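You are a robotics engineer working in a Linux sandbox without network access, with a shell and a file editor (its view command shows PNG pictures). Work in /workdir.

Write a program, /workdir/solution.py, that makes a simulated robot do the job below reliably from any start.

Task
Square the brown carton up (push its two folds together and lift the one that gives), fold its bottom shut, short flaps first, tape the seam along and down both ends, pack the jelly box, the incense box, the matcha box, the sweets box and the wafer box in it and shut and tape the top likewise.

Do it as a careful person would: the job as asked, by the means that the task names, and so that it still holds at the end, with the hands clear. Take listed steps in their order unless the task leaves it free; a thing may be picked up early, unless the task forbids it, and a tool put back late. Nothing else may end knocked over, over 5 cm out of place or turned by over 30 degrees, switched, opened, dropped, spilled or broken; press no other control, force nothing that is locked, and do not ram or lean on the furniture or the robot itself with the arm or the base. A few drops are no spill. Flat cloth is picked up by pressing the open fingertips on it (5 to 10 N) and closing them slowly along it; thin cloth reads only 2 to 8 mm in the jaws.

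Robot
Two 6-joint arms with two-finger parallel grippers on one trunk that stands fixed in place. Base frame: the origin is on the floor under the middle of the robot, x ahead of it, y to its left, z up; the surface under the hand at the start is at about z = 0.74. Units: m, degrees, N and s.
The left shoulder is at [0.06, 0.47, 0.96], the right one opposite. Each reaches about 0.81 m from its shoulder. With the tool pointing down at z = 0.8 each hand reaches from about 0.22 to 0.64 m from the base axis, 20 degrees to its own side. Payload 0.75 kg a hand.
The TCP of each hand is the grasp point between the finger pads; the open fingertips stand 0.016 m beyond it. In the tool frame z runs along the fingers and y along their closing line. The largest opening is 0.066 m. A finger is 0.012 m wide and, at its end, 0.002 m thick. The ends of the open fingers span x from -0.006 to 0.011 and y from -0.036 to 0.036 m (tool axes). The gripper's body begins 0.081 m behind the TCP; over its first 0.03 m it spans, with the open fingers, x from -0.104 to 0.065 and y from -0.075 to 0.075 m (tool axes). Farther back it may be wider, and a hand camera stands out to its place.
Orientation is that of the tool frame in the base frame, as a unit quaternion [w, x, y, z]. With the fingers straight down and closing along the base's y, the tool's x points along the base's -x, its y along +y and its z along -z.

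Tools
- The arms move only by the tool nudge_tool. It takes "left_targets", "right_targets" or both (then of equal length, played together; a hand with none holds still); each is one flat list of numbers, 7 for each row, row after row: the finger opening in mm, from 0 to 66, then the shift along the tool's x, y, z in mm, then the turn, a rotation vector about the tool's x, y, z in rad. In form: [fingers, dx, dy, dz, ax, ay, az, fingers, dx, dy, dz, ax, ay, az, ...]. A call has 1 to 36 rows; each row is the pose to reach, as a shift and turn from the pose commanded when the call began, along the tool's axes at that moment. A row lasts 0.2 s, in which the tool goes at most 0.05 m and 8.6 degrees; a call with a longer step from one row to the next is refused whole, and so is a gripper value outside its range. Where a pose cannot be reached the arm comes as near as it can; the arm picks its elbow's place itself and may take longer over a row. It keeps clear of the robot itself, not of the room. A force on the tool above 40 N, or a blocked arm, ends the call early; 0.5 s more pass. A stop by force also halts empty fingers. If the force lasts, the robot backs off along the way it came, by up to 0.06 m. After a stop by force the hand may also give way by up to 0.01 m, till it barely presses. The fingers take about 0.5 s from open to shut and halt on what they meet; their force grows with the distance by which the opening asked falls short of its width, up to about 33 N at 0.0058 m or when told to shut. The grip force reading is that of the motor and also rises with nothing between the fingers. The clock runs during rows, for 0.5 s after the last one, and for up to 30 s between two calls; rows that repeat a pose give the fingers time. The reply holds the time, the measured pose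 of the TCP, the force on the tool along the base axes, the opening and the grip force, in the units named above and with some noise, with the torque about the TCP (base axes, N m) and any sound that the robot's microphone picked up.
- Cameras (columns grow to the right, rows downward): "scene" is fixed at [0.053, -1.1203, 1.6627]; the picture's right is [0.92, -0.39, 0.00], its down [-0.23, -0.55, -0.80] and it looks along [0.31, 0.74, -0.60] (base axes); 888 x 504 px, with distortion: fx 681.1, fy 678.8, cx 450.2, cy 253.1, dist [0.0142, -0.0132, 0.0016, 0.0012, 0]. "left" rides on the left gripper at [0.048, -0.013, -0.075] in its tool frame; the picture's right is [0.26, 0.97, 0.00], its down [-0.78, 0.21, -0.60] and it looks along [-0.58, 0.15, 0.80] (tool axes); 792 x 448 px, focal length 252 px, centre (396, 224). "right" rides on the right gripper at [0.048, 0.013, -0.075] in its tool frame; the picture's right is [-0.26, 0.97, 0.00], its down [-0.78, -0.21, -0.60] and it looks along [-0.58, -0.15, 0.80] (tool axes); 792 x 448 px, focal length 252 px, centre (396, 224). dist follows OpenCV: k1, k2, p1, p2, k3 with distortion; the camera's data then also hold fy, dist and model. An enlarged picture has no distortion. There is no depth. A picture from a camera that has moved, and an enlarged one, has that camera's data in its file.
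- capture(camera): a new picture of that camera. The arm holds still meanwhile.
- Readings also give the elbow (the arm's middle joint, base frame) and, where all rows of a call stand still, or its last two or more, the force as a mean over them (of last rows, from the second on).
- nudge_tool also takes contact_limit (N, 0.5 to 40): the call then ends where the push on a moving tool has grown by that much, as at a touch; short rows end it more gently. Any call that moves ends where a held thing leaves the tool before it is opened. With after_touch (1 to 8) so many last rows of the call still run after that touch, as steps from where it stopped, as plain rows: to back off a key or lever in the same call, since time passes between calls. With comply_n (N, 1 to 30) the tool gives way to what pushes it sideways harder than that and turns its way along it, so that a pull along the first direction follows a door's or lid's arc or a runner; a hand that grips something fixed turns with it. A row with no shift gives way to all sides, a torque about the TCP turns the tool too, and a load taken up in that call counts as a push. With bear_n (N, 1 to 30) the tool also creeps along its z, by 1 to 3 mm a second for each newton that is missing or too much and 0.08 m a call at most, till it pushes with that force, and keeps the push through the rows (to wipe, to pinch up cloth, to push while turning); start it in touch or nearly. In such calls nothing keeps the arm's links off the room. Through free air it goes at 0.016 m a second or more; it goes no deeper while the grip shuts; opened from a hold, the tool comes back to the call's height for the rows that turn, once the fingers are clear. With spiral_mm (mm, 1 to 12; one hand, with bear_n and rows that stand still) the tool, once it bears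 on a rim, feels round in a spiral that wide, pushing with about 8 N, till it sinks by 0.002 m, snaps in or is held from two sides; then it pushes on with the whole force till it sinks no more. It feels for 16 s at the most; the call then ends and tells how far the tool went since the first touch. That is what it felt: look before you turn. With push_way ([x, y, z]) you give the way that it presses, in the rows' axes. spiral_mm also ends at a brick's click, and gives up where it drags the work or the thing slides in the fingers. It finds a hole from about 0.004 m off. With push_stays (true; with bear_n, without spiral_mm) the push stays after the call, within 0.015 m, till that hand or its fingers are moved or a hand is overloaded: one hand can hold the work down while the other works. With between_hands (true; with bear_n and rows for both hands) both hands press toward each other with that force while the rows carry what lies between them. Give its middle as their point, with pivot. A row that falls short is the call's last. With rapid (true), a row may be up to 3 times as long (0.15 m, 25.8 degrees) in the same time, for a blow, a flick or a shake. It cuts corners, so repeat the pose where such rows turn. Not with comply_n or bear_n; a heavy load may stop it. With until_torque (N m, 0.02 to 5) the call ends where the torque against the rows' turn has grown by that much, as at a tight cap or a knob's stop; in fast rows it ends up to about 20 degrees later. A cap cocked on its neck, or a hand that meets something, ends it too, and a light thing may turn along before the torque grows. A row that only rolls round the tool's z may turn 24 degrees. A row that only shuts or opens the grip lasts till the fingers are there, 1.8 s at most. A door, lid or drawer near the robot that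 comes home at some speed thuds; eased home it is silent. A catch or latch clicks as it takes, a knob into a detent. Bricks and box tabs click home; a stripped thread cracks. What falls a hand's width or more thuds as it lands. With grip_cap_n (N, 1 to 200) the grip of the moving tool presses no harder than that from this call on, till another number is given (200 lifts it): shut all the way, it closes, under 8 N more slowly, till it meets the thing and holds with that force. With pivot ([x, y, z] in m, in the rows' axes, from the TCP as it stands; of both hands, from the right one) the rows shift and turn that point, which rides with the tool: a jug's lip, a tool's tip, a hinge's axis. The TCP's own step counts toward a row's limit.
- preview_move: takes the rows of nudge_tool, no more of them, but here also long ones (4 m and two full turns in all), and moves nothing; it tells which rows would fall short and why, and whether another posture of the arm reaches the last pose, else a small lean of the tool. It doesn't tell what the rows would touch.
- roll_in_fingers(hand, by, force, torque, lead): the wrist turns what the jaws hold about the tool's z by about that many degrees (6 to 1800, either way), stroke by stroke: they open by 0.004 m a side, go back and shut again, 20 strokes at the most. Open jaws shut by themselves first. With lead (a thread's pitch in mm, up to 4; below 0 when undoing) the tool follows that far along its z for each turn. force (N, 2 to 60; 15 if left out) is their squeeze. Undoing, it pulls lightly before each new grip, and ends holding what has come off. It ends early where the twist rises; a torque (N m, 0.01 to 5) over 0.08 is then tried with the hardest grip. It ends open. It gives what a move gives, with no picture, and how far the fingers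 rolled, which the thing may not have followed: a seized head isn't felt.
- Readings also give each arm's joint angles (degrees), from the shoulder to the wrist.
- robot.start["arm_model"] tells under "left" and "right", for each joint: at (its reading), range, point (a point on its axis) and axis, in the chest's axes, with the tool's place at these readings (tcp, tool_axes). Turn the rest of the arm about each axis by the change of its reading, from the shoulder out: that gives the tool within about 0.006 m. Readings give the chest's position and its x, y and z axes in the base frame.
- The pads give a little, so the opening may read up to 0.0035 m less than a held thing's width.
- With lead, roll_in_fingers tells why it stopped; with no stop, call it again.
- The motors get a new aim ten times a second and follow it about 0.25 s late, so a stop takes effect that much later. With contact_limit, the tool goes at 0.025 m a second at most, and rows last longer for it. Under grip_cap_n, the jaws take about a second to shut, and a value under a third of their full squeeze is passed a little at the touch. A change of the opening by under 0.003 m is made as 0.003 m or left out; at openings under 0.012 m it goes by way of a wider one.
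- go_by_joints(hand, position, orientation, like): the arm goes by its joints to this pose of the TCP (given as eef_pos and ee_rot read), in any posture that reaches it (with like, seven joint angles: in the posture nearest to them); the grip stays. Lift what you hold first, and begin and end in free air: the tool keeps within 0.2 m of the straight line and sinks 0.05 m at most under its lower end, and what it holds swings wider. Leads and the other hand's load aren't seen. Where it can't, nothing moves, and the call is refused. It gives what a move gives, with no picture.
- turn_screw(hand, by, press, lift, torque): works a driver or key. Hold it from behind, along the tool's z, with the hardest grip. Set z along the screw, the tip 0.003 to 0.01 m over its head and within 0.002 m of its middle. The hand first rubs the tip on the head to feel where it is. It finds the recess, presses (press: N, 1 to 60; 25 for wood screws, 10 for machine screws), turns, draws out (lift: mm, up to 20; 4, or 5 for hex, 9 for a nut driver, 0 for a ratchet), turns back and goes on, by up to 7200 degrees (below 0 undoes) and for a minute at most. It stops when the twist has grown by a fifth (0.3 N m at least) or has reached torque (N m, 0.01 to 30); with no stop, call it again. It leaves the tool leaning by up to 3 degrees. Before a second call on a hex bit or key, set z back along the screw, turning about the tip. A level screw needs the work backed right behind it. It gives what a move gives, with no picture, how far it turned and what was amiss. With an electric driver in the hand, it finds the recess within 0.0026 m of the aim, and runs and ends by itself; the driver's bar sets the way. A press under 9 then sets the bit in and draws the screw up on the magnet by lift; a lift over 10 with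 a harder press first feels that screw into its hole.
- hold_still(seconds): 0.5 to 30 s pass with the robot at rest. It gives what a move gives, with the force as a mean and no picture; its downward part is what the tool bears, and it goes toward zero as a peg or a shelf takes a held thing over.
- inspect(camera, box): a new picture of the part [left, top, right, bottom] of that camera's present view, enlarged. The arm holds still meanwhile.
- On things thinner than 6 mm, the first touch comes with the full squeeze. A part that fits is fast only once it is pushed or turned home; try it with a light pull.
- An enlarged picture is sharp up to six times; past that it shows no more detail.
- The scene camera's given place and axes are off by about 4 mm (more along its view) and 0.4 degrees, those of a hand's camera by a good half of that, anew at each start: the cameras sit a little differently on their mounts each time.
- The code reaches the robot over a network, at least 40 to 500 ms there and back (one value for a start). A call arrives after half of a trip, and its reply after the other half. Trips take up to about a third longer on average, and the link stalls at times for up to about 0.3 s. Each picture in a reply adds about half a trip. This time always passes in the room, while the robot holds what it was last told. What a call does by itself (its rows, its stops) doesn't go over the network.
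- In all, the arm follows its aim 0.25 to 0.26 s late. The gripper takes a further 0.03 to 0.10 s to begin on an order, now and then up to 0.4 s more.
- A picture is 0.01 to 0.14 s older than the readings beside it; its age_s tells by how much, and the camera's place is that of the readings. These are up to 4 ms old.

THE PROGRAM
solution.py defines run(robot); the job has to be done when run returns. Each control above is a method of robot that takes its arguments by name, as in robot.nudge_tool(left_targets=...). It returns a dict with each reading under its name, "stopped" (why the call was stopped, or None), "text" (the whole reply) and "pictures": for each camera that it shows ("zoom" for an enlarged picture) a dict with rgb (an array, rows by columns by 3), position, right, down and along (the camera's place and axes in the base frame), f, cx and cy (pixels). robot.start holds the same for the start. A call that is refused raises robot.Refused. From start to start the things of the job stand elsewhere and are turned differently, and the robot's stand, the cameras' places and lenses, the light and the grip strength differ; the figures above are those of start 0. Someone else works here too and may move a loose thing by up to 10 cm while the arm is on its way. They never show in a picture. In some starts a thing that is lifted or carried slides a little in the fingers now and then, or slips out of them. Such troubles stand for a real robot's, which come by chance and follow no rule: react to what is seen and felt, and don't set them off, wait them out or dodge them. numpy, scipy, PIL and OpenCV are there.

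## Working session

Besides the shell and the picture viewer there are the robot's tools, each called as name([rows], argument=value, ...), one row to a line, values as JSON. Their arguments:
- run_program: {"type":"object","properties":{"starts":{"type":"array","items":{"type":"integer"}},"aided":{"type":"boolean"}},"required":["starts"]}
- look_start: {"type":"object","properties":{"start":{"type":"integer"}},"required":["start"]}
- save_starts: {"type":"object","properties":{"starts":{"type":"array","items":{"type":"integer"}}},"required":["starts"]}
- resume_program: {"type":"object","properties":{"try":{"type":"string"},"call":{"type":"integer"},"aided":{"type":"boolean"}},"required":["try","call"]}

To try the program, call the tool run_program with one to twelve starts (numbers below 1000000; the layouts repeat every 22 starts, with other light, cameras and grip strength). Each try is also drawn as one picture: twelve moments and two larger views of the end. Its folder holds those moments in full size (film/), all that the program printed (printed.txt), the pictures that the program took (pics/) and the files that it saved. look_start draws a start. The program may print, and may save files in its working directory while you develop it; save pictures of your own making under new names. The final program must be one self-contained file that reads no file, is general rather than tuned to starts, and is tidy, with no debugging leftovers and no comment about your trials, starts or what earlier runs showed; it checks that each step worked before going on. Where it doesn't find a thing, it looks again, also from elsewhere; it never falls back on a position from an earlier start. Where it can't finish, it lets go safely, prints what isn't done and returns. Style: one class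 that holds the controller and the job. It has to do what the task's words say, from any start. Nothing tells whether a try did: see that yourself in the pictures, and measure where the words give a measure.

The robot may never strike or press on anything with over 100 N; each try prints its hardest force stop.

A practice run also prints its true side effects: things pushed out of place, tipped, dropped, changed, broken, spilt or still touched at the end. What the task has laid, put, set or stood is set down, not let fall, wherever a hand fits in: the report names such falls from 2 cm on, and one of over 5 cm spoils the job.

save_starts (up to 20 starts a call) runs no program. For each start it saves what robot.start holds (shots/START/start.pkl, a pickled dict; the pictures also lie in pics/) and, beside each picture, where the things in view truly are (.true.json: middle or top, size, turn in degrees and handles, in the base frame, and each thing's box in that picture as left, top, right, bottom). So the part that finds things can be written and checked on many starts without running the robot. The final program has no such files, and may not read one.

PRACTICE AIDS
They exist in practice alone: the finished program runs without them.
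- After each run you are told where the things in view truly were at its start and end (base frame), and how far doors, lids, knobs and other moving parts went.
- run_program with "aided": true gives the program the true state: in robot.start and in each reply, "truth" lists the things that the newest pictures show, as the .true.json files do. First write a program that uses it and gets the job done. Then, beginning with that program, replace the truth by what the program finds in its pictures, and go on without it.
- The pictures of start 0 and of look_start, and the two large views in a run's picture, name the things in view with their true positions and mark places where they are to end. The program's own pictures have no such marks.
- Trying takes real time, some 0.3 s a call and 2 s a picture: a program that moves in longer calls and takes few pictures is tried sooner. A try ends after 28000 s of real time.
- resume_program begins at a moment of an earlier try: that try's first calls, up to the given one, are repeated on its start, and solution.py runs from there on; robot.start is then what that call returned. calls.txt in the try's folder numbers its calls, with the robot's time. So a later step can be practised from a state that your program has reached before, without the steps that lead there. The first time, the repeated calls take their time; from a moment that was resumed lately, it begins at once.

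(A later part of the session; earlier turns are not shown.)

```bash
cd /workdir && wc -l src/*.py lab.py && cat build.sh
```

```text
   376 src/a_geometry.py
   304 src/a_vision.py
   418 src/b_control.py
   143 src/c_calibrate.py
   251 src/e_boxes.py
   183 src/f_square.py
   257 src/g_fold.py
   226 src/h_tape.py
   181 src/i_pack.py
    47 src/z_job.py
   204 lab.py
  2590 total
#!/bin/bash
cd /workdir/src && cat a_geometry.py a_vision.py b_control.py $(ls [c-z]_*.py 2>/dev/null) > /workdir/prog.py
```

```bash
cd /workdir && cat src/g_fold.py
```

```text
    # ------------------------------------------------------------ the standing carton

    def note_standing(self, height, values):
        """Keep x, y, yaw, the corner angle and the near, right, far and left flaps' angles."""
        if wrap(values[2] + 65) ** 2 > 90 ** 2:
            values = vec(*values[:2], values[2] + 180, values[3], *np.roll(values[4:], 2))
        self.height, self.standing = height, vec(*values[:2], wrap(values[2]), *values[3:])
        self.carton = level(*self.standing[:3], height)
        self.things['carton'] = standing_carton(height, self.standing)

    def expect(self, place=None, **flaps):
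        """Note what a move should have made of the carton."""
        values = self.standing.copy()
        values[:3] = values[:3] if place is None else place
        for name, angle in flaps.items():
            values[4 + FLAPS.index(name)] = angle
        self.note_standing(self.height, values)

    def flap(self, name):
        return self.standing[4 + FLAPS.index(name)]

    def see_standing(self):
        """Find the standing carton again, with the angles of its flaps and the tape on them."""
        others, self.seen = self.obstacles('carton'), False
        guesses = [(self.height, self.standing[4:]), *((self.height, flaps) for flaps in FLAP_STATES),
                   (ON_FLAPS, FLAP_STATES[-1])]
        for reach, distance_, spread in (((0.12, 0.12, 36), 0.44, 0.7), ((0.2, 0.2, 88), 0.5, 1.6)):
            views = self.carton_views(HANDS, self.carton[:3, 3] + 0.04 * Z, 48, distance_, spread)
            views, matches = list(map(trace_lines, views)), []
            for height, flaps in guesses:
                matches.append((*match_standing(height, np.r_[self.standing[:4], flaps], reach, views,
                                                others), height))
                if matches[-1][0] > 180:
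                    break
            score, values, height = max(matches, key=lambda match: match[0])
            if score > 110:
                tops = [top for top in (height, ON_FLAPS) if has_tape(views, level(*values[:3], top))]
                self.seen, self.taped = True, bool(tops)
                if self.taped:
                    return self.note_standing(tops[0], np.r_[values[:4], [88] * 4])
                return self.note_standing(height, values)
        raise RuntimeError('the standing carton was not found')

    def at_corner(self, hand, slant, tilt, press):
        """In the carton's frame, open fingers astride of the hand's own upright edge."""
        out = SIDE[hand] * heading(-slant)
        corner = SIDE[hand] * vec(0.1135 - 0.033 * sin(slant), 0.033 * cos(slant) - 0.0785, 0)
        rotation, height = leaning(out, tilt), 0.8515 if self.height == ON_FLAPS else 0.81
        return tips_at(corner + out * (0.003 - press) - 0.003 * rotation[:, 0]
                       + (height - self.height) * Z, rotation, 0.016)

    def cage_way(self, hand, goal):
        """A hand's way when the carton is slid to x, y, yaw between both."""
        frames = [level(*place, self.height) for place in np.linspace(self.standing[:3], goal, 6)]
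        ways = []
        for tilt, slant in itertools.product((55, 48), (35, 25, 45, 18)):
            off, on = (self.at_corner(hand, slant, tilt, press) for press in (-0.04, 0.004))
            ways.append([shifted(frames[0] @ off, 0.07 * Z), frames[0] @ off,
                         *(frame @ on for frame in frames),
                         frames[-1] @ off, shifted(frames[-1] @ off, 0.07 * Z)])
        return self.best_way(hand, ways, WIDE)

    def best_way(self, hand, ways, opening, target='carton'):
        """The first of the ways that is easy to follow and clear of all but its target."""
        def ease(way):
            return min(self.entry(hand, way)[0], 6)
        ways = sorted(ways, key=ease, reverse=True)
        return next((way for way in ways if self.is_open(hand, way, opening, [target])), ways[0])

    def stretch(self, ways, first, last=None, **options):
        """Follow a stretch of each hand's way."""
        self.follow({hand: way[first:last] for hand, way in ways.items()}, **options)

    def is_at(self, goal, within=0.01):
        return steps(self.carton, level(*goal, self.height), within, 6) == 1

    def slide_carton(self, goal):
        ways = {hand: self.cage_way(hand, goal) for hand in HANDS}
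        self.enter(ways, WIDE)
        self.stretch(ways, 1, 2)
        self.stretch(ways, 2, 3, speed=0.05)
        self.stretch(ways, 3, 8, speed=0.06, turn=15)
        self.expect(goal)
        self.stretch(ways, 8)

    def true_up(self):
        """Pinch both short flaps of the open tube and bring it, square, to the bench."""
        goal, ways = vec(*BENCH[ON_FLAPS], 92), {}
        for hand in HANDS:
            options, slope = [], self.flap(hand)
            for facing, tilt in itertools.product((0, 180), (0, 15)):
                def pinch(x, y, yaw, corner, back=0.0):
                    wall = level(x, y, yaw, ON_FLAPS) @ pose(
                        SIDE[hand] * X * (LENGTH + BOARD) / 2 + SHORT_HINGE * Z, about_z(corner - 90))
                    return (wall @ pose((0, 0, 0), about_y(-SIDE[hand] * slope) @ spin(tilt * X))
                            @ pose((0.035 + back) * Z, leaning(heading(facing - 90), 0)))
                options.append([pinch(*self.standing[:4], 0.08),
                                *(pinch(*stop) for stop in np.linspace(self.standing[:4], goal, 5)),
                                pinch(*goal, 0.08)])
            ways[hand] = self.best_way(hand, options, 0.04)
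        self.enter(ways, 0.04)
        self.stretch(ways, 1, 2, speed=0.08)
        self.pinch_card(*HANDS)
        self.stretch(ways, 2, 6, speed=0.05, turn=15, hold=2)
        self.note_standing(ON_FLAPS, vec(*goal, *self.standing[4:]))
        for hand in HANDS:
            self.grip(hand, 0.03)
        self.stretch(ways, 6)

    def bring_carton(self, goal, within=0.01):
        self.persist('slide the carton', functools.partial(self.slide_carton, goal),
                     lambda: self.is_at(goal, within))

    def persist(self, what, step, is_done, tries=4):
        """Take a step with the standing carton and look at it, until it is done."""
        if not self.seen:
            self.see_standing()
        for _ in range(tries):
            if is_done():
                return
            try:
                step()
            except RuntimeError as trouble:
                self.recover(trouble)
            self.see_standing()
        if not is_done():
            raise TimeoutError(f'could not {what}')

    # ------------------------------------------------------------ folding the flaps

    def at_flap(self, name, angle, rotation, radius, off, along=0.0):
        """The tips so far up a flap and off its outer face, when the flap is at this angle."""
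        k = FLAPS.index(name)
        out = heading(90 * k - 90)
        hinge = out * LENGTH / 2 + Z * SHORT_HINGE if k % 2 else out * WIDTH / 2 + Z * LONG_HINGE
        return self.carton @ tips_at(hinge + along * X + radius * (Z * cos(angle) - out * sin(angle))
                                     + off * (out * cos(angle) + Z * sin(angle)), rotation)

    def bend_short_flaps(self):
        """Bend both short flaps in at once, so far that they stay nearly shut."""
        ways = {}
        for hand in HANDS:
            out = SIDE[hand] * X
            arc = [self.at_flap(hand, angle, leaning(out, np.interp(angle, (0, 60, 90, 138), (8, 44, 45, 37))),
                                np.interp(angle, (90, 138), (0.05, 0.043)), 0.009)
                   for angle in (0, 30, 60, 90, 115, 138, 115, 90, 60)]
            aside = shifted(arc[0], self.carton[:3, :3] @ out * 0.025)
            ways[hand] = [shifted(aside, 0.06 * Z), aside, *arc,
                          shifted(arc[-1], self.carton[:3, :3] @ out * 0.03 + 0.05 * Z)]
        self.enter(ways, 0.05)
        self.stretch(ways, 1, 2)
        self.stretch(ways, 2, 8, speed=0.07)
        self.wait(5)
        self.expect(left=74, right=74)
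        self.stretch(ways, 8, speed=0.1)

    def far_flap_way(self):
        """The way on which the right hand's shut fingers push the far flap down."""
        away, ways = self.carton[:3, 1], []
        for turn, tilt in ((30, 32), (20, 32), (40, 32), (45, 26)):
            arc = [self.at_flap('far', angle, leaning(heading(turn), tilt), 0.058, 0.008, 0.03)
                   for angle in (0, 30, 65, 105)]
            aside = shifted(arc[0], away * (0.018 + 0.07 * sin(max(-self.flap('far'), 0))) - 0.008 * Z)
            ways.append([shifted(aside, 0.03 * Z + 0.13 * self.carton[:3, 0]), aside, *arc,
                         shifted(arc[-1], 0.07 * Z + 0.02 * away)])
        return self.best_way('right', ways, 0)

    def near_flap_way(self):
        """The way on which the left hand turns the near flap by its corner, which does not push
        the carton away, and then presses it down with the outer finger."""
        ways, first = [], self.flap('near')
        for tilt in (55, 65, 45):
            def at(angle, turned, off, opening=0.0):
                turn = spin(-turned * X)
                return shifted(self.at_flap('near', angle, turn @ leaning(-X, tilt), 0.058, off, -0.087),
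                               self.carton[:3, :3] @ turn @ Y * opening / 2)
            held = [at(angle, angle, BOARD / 2) for angle in np.linspace(first, 50, 4)]
            pressed = [at(angle, turned, 0.006, 0.034)
                       for angle, turned in ((50, 25), (62, 0), (80, -12), (105, -12))]
            down = at(105, -12, 0.008)
            ways.append([held[0] @ pose(-0.07 * Z), *held, *pressed, down,
                         shifted(down, 0.07 * Z - 0.02 * self.carton[:3, 1])])
        return self.best_way('left', ways, 0.034)

    def wedge_tool(self, above, along=0.0):
        return self.carton @ tips_at(vec(along, 0.035, SHORT_HINGE + above), leaning(-Y, 0), 0.016)

    def wedge_short_flaps(self):
        """Spread the right hand's fingers between the short flaps and take these down level."""
        above, angles = 0.011, np.arange(-20, 21, 0.5)
        self.move('right', self.wedge_tool(above), speed=0.05)
        self.grip('right', WIDE)
        for _ in range(14):
            tips = apply(inverse(self.carton) @ self.tool('right'), 0.016 * Z)[2] - SHORT_HINGE
            gaps = (LENGTH - 2 * FLAP * np.cos(np.radians(angles))
                    - 0.77 * (BOARD + FLAP * np.sin(np.radians(angles)) - tips))
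            rise = angles[np.abs(gaps - self.read_opening('right')).argmin()]
            if rise <= -3:
                return
            while self.arms['right'].opening > self.read_opening('right') + 0.004:
                self.arms['right'].opening -= 0.003
            above -= 0.005 if rise > 8 else 0.003
            self.move('right', self.wedge_tool(above), speed=0.03)
        raise RuntimeError('the short flaps slipped from the fingers')

    def fold_near_flap(self):
        """Fold the near flap over the short ones while they are held level, and keep it down."""
        way, wedge = self.near_flap_way(), [self.wedge_tool(0.06, 0.15), self.wedge_tool(0.05)]
        self.enter({'left': way}, 0.04)
        self.enter({'right': wedge + [self.wedge_tool(-0.02)]}, 0.05)
        self.follow({'left': way[1:2], 'right': wedge[1:]})
        self.wedge_short_flaps()
        self.pinch_card('left')
        self.move('left', *way[2:5], speed=0.05, turn=20)
        self.grip('left', 0.034)
        self.move('left', *way[5:9], speed=0.05)
        self.arms['left'].opening = 0.012
        self.move('left', way[9], speed=0.05, hold=1)
        self.expect(near=90, left=88, right=88)
        self.grip('right', 0.03)
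        self.move('right', self.wedge_tool(0.05), wedge[0])
        return way[-1:]

    def press_near_flap(self):
        """Press the half shut near flap down, and keep it so."""
        way = self.near_flap_way()
        self.enter({'left': [way[-1], way[-2]]}, 0.012)
        self.move('left', shifted(way[-1], -0.02 * self.carton[:3, 1]), way[-2], speed=0.05)
        return way[-1:]

    def fold_flaps(self):
        if max(self.flap('near'), self.flap('far')) >= FOLDED:
            ends = {'left': self.press_near_flap()}
        else:
            shorts = self.flap('left'), self.flap('right')
            if self.height == UPRIGHT or max(shorts) > 45 or abs(self.standing[2] + 90) > 35:
                self.bring_carton(BENCH[self.height], 0.017 if self.height == ON_FLAPS else 0.01)
            if self.height == ON_FLAPS and max(shorts) <= 45:
                self.persist('stand the carton square', self.true_up, lambda: (
                    self.is_at(BENCH[ON_FLAPS], 0.017) and abs(self.standing[3] - 90) < 3.5))
            if min(shorts) < 62:
                return self.bend_short_flaps()
            ends = {'left': self.fold_near_flap()}
        if self.flap('far') < FOLDED:
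            way = self.far_flap_way()
            self.enter({'right': way}, 0)
            self.move('right', way[1])
            self.move('right', *way[2:-1], speed=0.05)
            ends['right'] = way[-1:]
        self.wait(5)
        self.expect(near=52, far=52, left=88, right=88)
        return self.follow(ends, speed=0.05)

    def shut_end(self):
        """Fold the upper end shut, short flaps first."""
        self.persist('fold the flaps', self.fold_flaps, lambda: self.standing[4:].min() >= FOLDED, 8)
```

```bash
cd /workdir && cat lab.py && cat ed.py
```

```text
"dev harness: logs calls, pictures and truth around prog.Packer"
import sys,pickle,time,glob,traceback
sys.path.insert(0,'/workdir')
from prog import *
import prog
np.set_printoptions(precision=4,suppress=True,linewidth=170)
fm=lambda v,n=0:'None' if v is None else ','.join(f'{x:.{n}f}' for x in np.ravel(v))
class Lab(Packer):
    quiet=False
    def __init__(s,robot,state=None):
        if state:
            r,t=state.split(':');s.__dict__.update(pickle.load(open(glob.glob(f'/workdir/runs/{r}{"" if "_" in r else "_*"}/st_{t}.pkl')[0],'rb')));s.robot=robot;s.sounds=[]
            s.__dict__.setdefault('seen',True)
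            if 'gun' not in vars(s): s.gun,s.gun_out,s.gun_home=s.gun_home,s.gun_place is not None,s.gun_place
        else:
            s.n=0;s.T={};s.now={};s.k=0;s.note(robot.start);super().__init__(robot)
    def note(s,r):
        if 'truth' in r: s.now={t['name'].replace('brown carton ',''):t for t in r['truth']};s.T.update(s.now)
        for l in r['text'].split('\n'):
            if any(k in l.lower() for k in('sound','heard','stop','short')) and not l.startswith('stops so') and not(s.quiet and set(l.replace(',','').split()[1:])=={'rip'}): print(f'   !{s.n}',l[:170])
    def call(s,control,**a):
        s.n+=1
        try: r=super().call(control,**a)
        except RuntimeError:
            if 'like' in a: print('   refused',s.n,a['hand'],fm(s.read_joints(a['hand'])),'->',fm(np.delete(a['like'],2)),'at',fm(s.reply[a['hand']+'_eef_pos'],3),'->',fm(a['position'],3))
            raise
        s.note(r)
        if 'out of reach' in r['text'] or r.get('stopped'): print('     q',*[fm(s.read_joints(h))+' F'+fm(r[h+'_ft_force']) for h in HANDS if h+'_targets' in a])
        return r
    def picture(s,camera):
        v=super().picture(camera);d={k:x for k,x in vars(v).items() if k in('name','given','pose','rgb','focal','centre','dist','joints','table')}
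        d['mask']=np.packbits(np.isnan(v.log[...,0]));d['truth']=dict(s.T);d['now']=list(s.now);d['call']=s.n;d['tag']=getattr(s,'tag','')
        pickle.dump(d,open(f'v{s.n:04d}_{camera}.pkl','wb'));return v
    def save(s,name):
        pickle.dump({k:v for k,v in vars(s).items() if k!='robot'},open(f'st_{name}.pkl','wb'));print(f'[{name} call {s.n} t={s.reply["clock"]:.0f}]')
def loadv(f):
    d=pickle.load(open(f,'rb'));v=SimpleNamespace(**d);v.log=np.log(v.rgb.astype(np.float32)+6);v.log[np.unpackbits(v.mask)[:v.log[...,0].size].reshape(v.log.shape[:2])>0]=np.nan;v.file=f
    v.soft=cv2.GaussianBlur(v.log,(0,0),1.0);v.tint=v.soft@np.float32([[1,1],[-1.9,0],[0.9,-1]]);return v
def views(run,pat='*'):
    V=[loadv(f) for f in sorted(glob.glob(f'/workdir/runs/{run}{"" if "_" in run else "_*"}/v{pat}.pkl'))];t={}
    for v in V:
        if not hasattr(v,'table'):
            L=t.setdefault(v.name,[])
            if len(L)<5: L.append(commonest(table_tints(v,[])))
            v.table=np.median(L,axis=0)
    return V
def draw(v,shape,others=(),col=(0,0,255),im=None):
    im=v.rgb.copy() if im is None else im
    for u in project(v,rims(shape)[0][seen_rims(v,shape,list(others))]):
        if np.abs(u).max()<3000: cv2.circle(im,(int(u[0]*4-2),int(u[1]*4-2)),3,col,-1,cv2.LINE_AA,2)
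    return im
def sheet(ims,cols=3,w=528,crop=None):
    from PIL import Image
    ims=[i[crop[1]:crop[3],crop[0]:crop[2]] if crop else i for i in ims];h=int(w*ims[0].shape[0]/ims[0].shape[1]);ims=[cv2.resize(i,(w,h),interpolation=cv2.INTER_AREA) for i in ims];ims+=[ims[0]*0]*(-len(ims)%cols)
    Image.fromarray(np.vstack([np.hstack(ims[k:k+cols]) for k in range(0,len(ims),cols)])).save('/workdir/v/a.png')
class Fake:
    "kinematic stand-in for the robot"
    class Refused(Exception): pass
    def __init__(s,k):
        s.start=pickle.load(open(f'/workdir/shots/{k}/start.pkl','rb'));s.r={k:v for k,v in s.start.items() if k!='pictures'};s.r['text']='';s.t=0
        s.q={h:np.delete(vec(*s.r[h+'_joint angles']),2) for h in HANDS};s.mount={h:inverse(links(h,s.q[h])[2])@camera_frame(s.start['pictures'][h]) for h in HANDS}
    def out(s):
        for h in HANDS:
            q=s.q[h]+sag(h,s.q[h]);T=links(h,q)[2];s.r[h+'_joint angles']=list(np.insert(q,2,0));s.r[h+'_eef_pos']=list(T[:3,3]);s.r[h+'_ee_rot']=list(np.roll(Rotation.from_matrix(T[:3,:3]).as_quat(),1))
        s.r['clock']=s.t;return dict(s.r)
    def go_by_joints(s,hand,position,orientation,like): q=np.delete(vec(*like),2);s.t+=1+np.abs(q-s.q[hand]).max()/45;s.q[hand]=q;return s.out()
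    def hold_still(s,seconds): s.t+=seconds;return s.out()
    def nudge_tool(s,**a):
        for h in HANDS:
            if h+'_targets' in a:
                T=links(h,s.q[h])[2];rows=np.reshape(a[h+'_targets'],(-1,7))
                for r in rows: s.q[h]=min(solve(h,T@pose(r[1:4]/1000,spin(np.degrees(r[4:])))),key=lambda q:np.abs(q-s.q[h]).max())
                s.r[h+'_opening']=r[0]/1000
        s.t+=0.2*len(rows)+0.8;return s.out()
    def capture(s,camera):
        p=dict(s.start['pictures'][camera])
        if camera in HANDS: T=links(camera,s.q[camera]+sag(camera,s.q[camera]))[2]@s.mount[camera];p.update(position=T[:3,3],right=T[:3,0],down=T[:3,1],along=T[:3,2])
        return dict(pictures={camera:p},text='')
def cal(k):
    V=views(f'065_start{k}');s=Packer(Fake(k));E,flat=pickle.load(open(f'runs/065_start{k}/cal.pkl','rb'))
    for h in HANDS: s.arms[h].errors=E[h] if isinstance(E,dict) else E[HANDS.index(h)]
    for v in V[1:]: v.pose=s.true_camera(v.name,v.joints,v.given)
    return s,V,flat
def cparts(w,fl={}):
    TH=BOARD;e=vec(cos(w),0,sin(w));c0=vec(-.11,0,TH/2);c1=vec(.11,0,TH/2);c2=c1+.15*e;c3=c0+.15*e;out={}
    for n,a,b,hh in(('front',c0,c1,.0505),('right',c1,c2,.0465),('back',c2,c3,.0505),('left',c3,c0,.0465)):
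        t=unit(b-a);inn=np.cross(t,Y);m=(a+b)/2-inn*TH/2;out[n+' wall' if n!='front' else 'brown carton']=m
        for e_,sg in(('top',1),('bottom',-1)):
            k=f'{n} {e_} flap';f=fl.get(k,0);out[k]=m+vec(0,sg*hh,0)+.0382*(vec(0,sg,0)*cos(f)+inn*sin(f))
    return out
def ctrue(N,w0=90):
    "true carton from truth: root, axes, corner, middle"
    w=next((t['now'] if n!='back wall' else 180-t['now'] for n,t in N.items() if n.endswith('wall')),w0)
    P=cparts(w,{n:t['now'] for n,t in N.items() if 'flap' in n});ks=[k for k in P if k in N]
    if len(ks)<3: return None
    A=np.array([P[k] for k in ks]);B=np.array([N[k]['centre'] for k in ks]);R=Rotation.align_vectors(B-B.mean(0),A-A.mean(0))[0].as_matrix();c=B.mean(0)-R@A.mean(0)
    return c,R,w,c+R@vec(.075*cos(w),0,.075*sin(w)+BOARD/2)
def ctext(N):
    r=ctrue(N)
    if r is None: return 'unseen'
    c,R,w,m=r;up=int(np.abs(R[2]).argmax())
    return (f'root {fm(c[:2]*1000)}' if up==2 else f'mid {fm(m*1000)}')+f' yaw {bearing(R[:,0]):.1f} {"-+"[int(R[2,up]>0)]}{"uvn"[up]} tilt {np.degrees(np.arccos(abs(R[2,up]))):.0f} w {w:.0f} '+' '.join(f"{''.join(x[0] for x in n.split()[:2])}={t['now']:.0f}" for n,t in sorted(N.items()) if 'flap' in n and abs(t['now'])>2.5)
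def traced(cls,names):
    "print a line after each of these methods"
    for name,show in names.items():
        def wrapm(f,name,show):
            def g(s,*a,**k):
                try: r=f(s,*a,**k)
                except RuntimeError as e: print(f'#{s.n} {name} RAISED {e}');raise
                x=show(s,r,*a)
                if x is not None: print(f'#{s.n} {name} {x}')
                return r
            return g
        setattr(cls,name,wrapm(getattr(cls,name),name,show))
def boxerr(s,n):
    t=s.T.get(n+' box');b=s.boxes[n]
    return f"{fm((b.values[:2]-t['centre'][:2])*1000)},{wrap(b.values[2]-t['yaw'],180):.0f}"+(f" tilt{t['tilt']}" if t['tilt'] else '') if t else '?'
def gtext(g): z=g[:3,2];return f'{np.degrees(np.arctan2(z[0],-z[2])):.0f}/{np.degrees(np.arcsin(z[1])):.0f}'
traced(Lab,{'shift_box':lambda s,r,n,h,g,p:f'{n} {h[0]} {gtext(g)} off {fm((s.boxes[n].values-p)[:2]*1000)},{wrap((s.boxes[n].values-p)[2],180):.0f} err {boxerr(s,n)}',
 'rake_box':lambda s,r,n,h,w,o:f'{n} {h[0]} pull {fm((w[3]-w[2])[:2,3]*1000)} now {fm(s.boxes[n].values*(1000,1000,1))} err {boxerr(s,n)}',
 'find_boxes':lambda s,r,*N:' '.join(f'{n[0]}:{boxerr(s,n)}' for n in N),
 'see_lying':lambda s,r,*a:f'{fm(s.lying*(1000,1000,1,1))} | {ctext(s.now)}','calibrate':lambda s,r,*a:f'{fm(s.lying*(1000,1000,1,1),1)} | {ctext(s.now)}'})

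def strue(N,old):
    "truth as standing values"
    r=ctrue(N,old[3])
    if r is None: return None
    c,R,w,m=r
    if abs(R[2,1])<.9: return None
    end='top' if R[2,1]>0 else 'bottom';yaw=bearing(R[:,0]);v=vec(m[0],m[1],yaw,w if end=='bottom' else 180-w,*[np.nan]*4)
    if wrap(yaw+65)**2>8100: v[2]=wrap(yaw+180)
    for n,t in N.items():
        if n.endswith(end+' flap'):
            P=cparts(w);o=R@(P[n.split()[0]+' wall' if not n.startswith('front') else 'brown carton']-vec(.075*cos(w),0,.075*sin(w)));v[4+int(round((bearing(o)-v[2]+90)/90))%4]=t['now']
    return v
def _see(s,f=Lab.see_standing):
    s.tag=dict(height=s.height,before=s.standing.copy(),others=s.obstacles('carton'));f(s);s.tag='';t=strue(s.now,s.standing)
    if t is None: print(f'#{s.n} see',fm(s.standing*SC),'|',ctext(s.now));return
    t=np.where(np.isnan(t),s.standing,t);print(f'#{s.n} true',fm(t*SC),'err',fm((s.standing-t)*SC),f'score {SCORES[-1]:.0f}','taped'*s.taped,'' if abs(ctrue(s.now)[1][2,1])>.997 else ctext(s.now))
    if getattr(s,'cheat',0): s.note_standing(s.height,t-s.bias)
SC=vec(1000,1000,1,1,1,1,1,1);Lab.see_standing=_see;Lab.bias=0
def why(s,h,way):
    "postures along a way, both branches, ignoring slack"
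    P=filled(way)
    for q in s.postures(h,way[0]):
        o=[]
        for T in P:
            S=s.postures(h,T)
            if not S: o.append('OUT '+fm(T[:3,3]*1000));break
            q1=min(S,key=lambda x:np.abs(x-q).max());j=np.abs(q1-q).max();q=q1
            if any(T is W or np.allclose(T,W,atol=1e-6) for W in way): o.append(f'{slack(h,q):.0f}'+(f'({fm(q)})' if slack(h,q)<3 or abs(q[4])<5 else ''))
            if j>70: o.append('JUMP')
        print(h,*o)

def gtrue(s):
    "true gun in the right hand: H (mm), theta, a"
    g=s.now.get('red tape gun')
    if not g: return 'gun unseen'
    B=inverse(s.tool('right'));H=apply(B,vec(*g['handles'][0]));v=apply(B,vec(*g['centre']))-H
    return f"H {fm(H*1000)} th {np.degrees(np.arctan2(v[0],v[2])):.1f} a {np.degrees(np.arcsin(abs(v[1])/norm(v)))-10:.1f} o {s.read_opening('right')*1000:.1f}"
def btrue(s,n):
    t=s.now.get(n+' box')
    return f"{n} {fm(apply(inverse(s.carton),vec(*t['centre']))*1000)} yaw {wrap(t['yaw']-s.standing[2]-90,180):.0f} tilt {t['tilt']}" if t else n+' unseen'
traced(Lab,{'see_held_gun':lambda s,r,*a:gtrue(s)+f' est {fm(s.gun_in_hand[:3,3]*1000)} {bearing(s.gun_in_hand[[2,0],0]):.1f}','tail_length':lambda s,r,h:f'{h} {r*1000:.0f}','find_gun':lambda s,r:gerr(s),'put_gun_back':lambda s,r:gerr(s),'slide_gun':lambda s,r,g:gerr(s),'see_packed':lambda s,r:'; '.join(btrue(s,k)+' e'+boxerr(s,k) for k in BOXES if s.boxes[k].base>TABLE)+' | '+ctext(s.now)+' est '+fm(s.standing*SC),
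 'wedge_short_flaps':lambda s,r,*a:ctext(s.now)})
Lab.quiet=True
traced(Lab,{'roll_tape':lambda s,r,n:n+' '+''.join(x[0] for x in r)})

SCORES=[];_ms=prog.match_standing
def _m(*a):
    r=_ms(*a);SCORES.append(r[0])
    if r[0]<=90: print('   low score',round(r[0]))
    return r
prog.match_standing=_m
def gerr(s):
    g=s.T.get('red tape gun');return f"at {fm(s.gun[:2,3]*1000)},{bearing(s.gun[:,0]):.0f} true {fm(vec(*g['handles'][0])*1000)},{g['yaw']} tilt {g['tilt']}"
NAMES='cal found parked stand shut taped over packed shut2 done'.split()
def _stages(s,f=Lab.stages):
    def saving(step,name):
        def g(): step();s.save(name)
        return g
    S=[(t,saving(step,n)) for (t,step),n in zip(f(s),NAMES)];return S[s.first:s.last]
Lab.stages=_stages
def main(robot,state=None,last=None,cls=Lab,first=None,**flags):
    "run the job with the log in a file"
    out=sys.stdout;sys.stdout=open('log.txt','w',buffering=1);t0=time.process_time()
    try:
        s=cls(robot,state);s.__dict__.update(flags)
        s.first=NAMES.index(first) if first else NAMES.index(state.split(':')[1])+1 if state else 0;s.last=NAMES.index(last)+1 if last else None
        s.work()
    except Exception: traceback.print_exc(file=sys.stdout)
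    finally: sys.stdout.close();sys.stdout=out
    L=open('log.txt').read().strip().split('\n');print(L[-1][:150],'| troubles',sum(l.startswith('Trouble') for l in L),f'cpu {time.process_time()-t0:.0f}')

class Step(Lab):
    "splits moves into short calls and prints the truth after each"
    on=0;chunk=3
    def tipc(s,h):
        F=level(*s.lying[:3]) if s.carton is None else s.carton
        return f"{h[0]} tip {fm(apply(inverse(F)@s.tool(h),.016*Z)*1000)} lag {fm((s.aim(h)-s.tool(h))[:3,3]@F[:3,:3]*1000)} o{s.read_opening(h)*1000:.0f}"
    def send(s,begin,rows,options):
        if not s.on: return super().send(begin,rows,options)
        n=super().send(begin,rows[:s.chunk],options);F=level(*s.lying[:3]) if s.carton is None else s.carton
        print(f' {s.n}',*[f"{h[0]} tip {fm(apply(inverse(F)@s.tool(h),.016*Z)*1000)} F {fm(vec(*s.reply[h+'_ft_force'])@F[:3,:3])} o{s.read_opening(h)*1000:.0f}" for h in HANDS],'|',ctext(s.now));return n
def sub(p,a,b):
    p='/workdir/src/'+p;s=open(p).read();assert s.count(a)==1,(p,a,s.count(a));open(p,'w').write(s.replace(a,b))
def cut(p,a,b,new):
    "replace from a up to (not including) b"
    p='/workdir/src/'+p;s=open(p).read();assert s.count(a)==1,(p,a,s.count(a));i=s.index(a);j=s.index(b,i+len(a)) if b else len(s);open(p,'w').write(s[:i]+new+s[j:])
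G,V,C,K,B='a_geometry.py','a_vision.py','b_control.py','c_calibrate.py','e_boxes.py'
```

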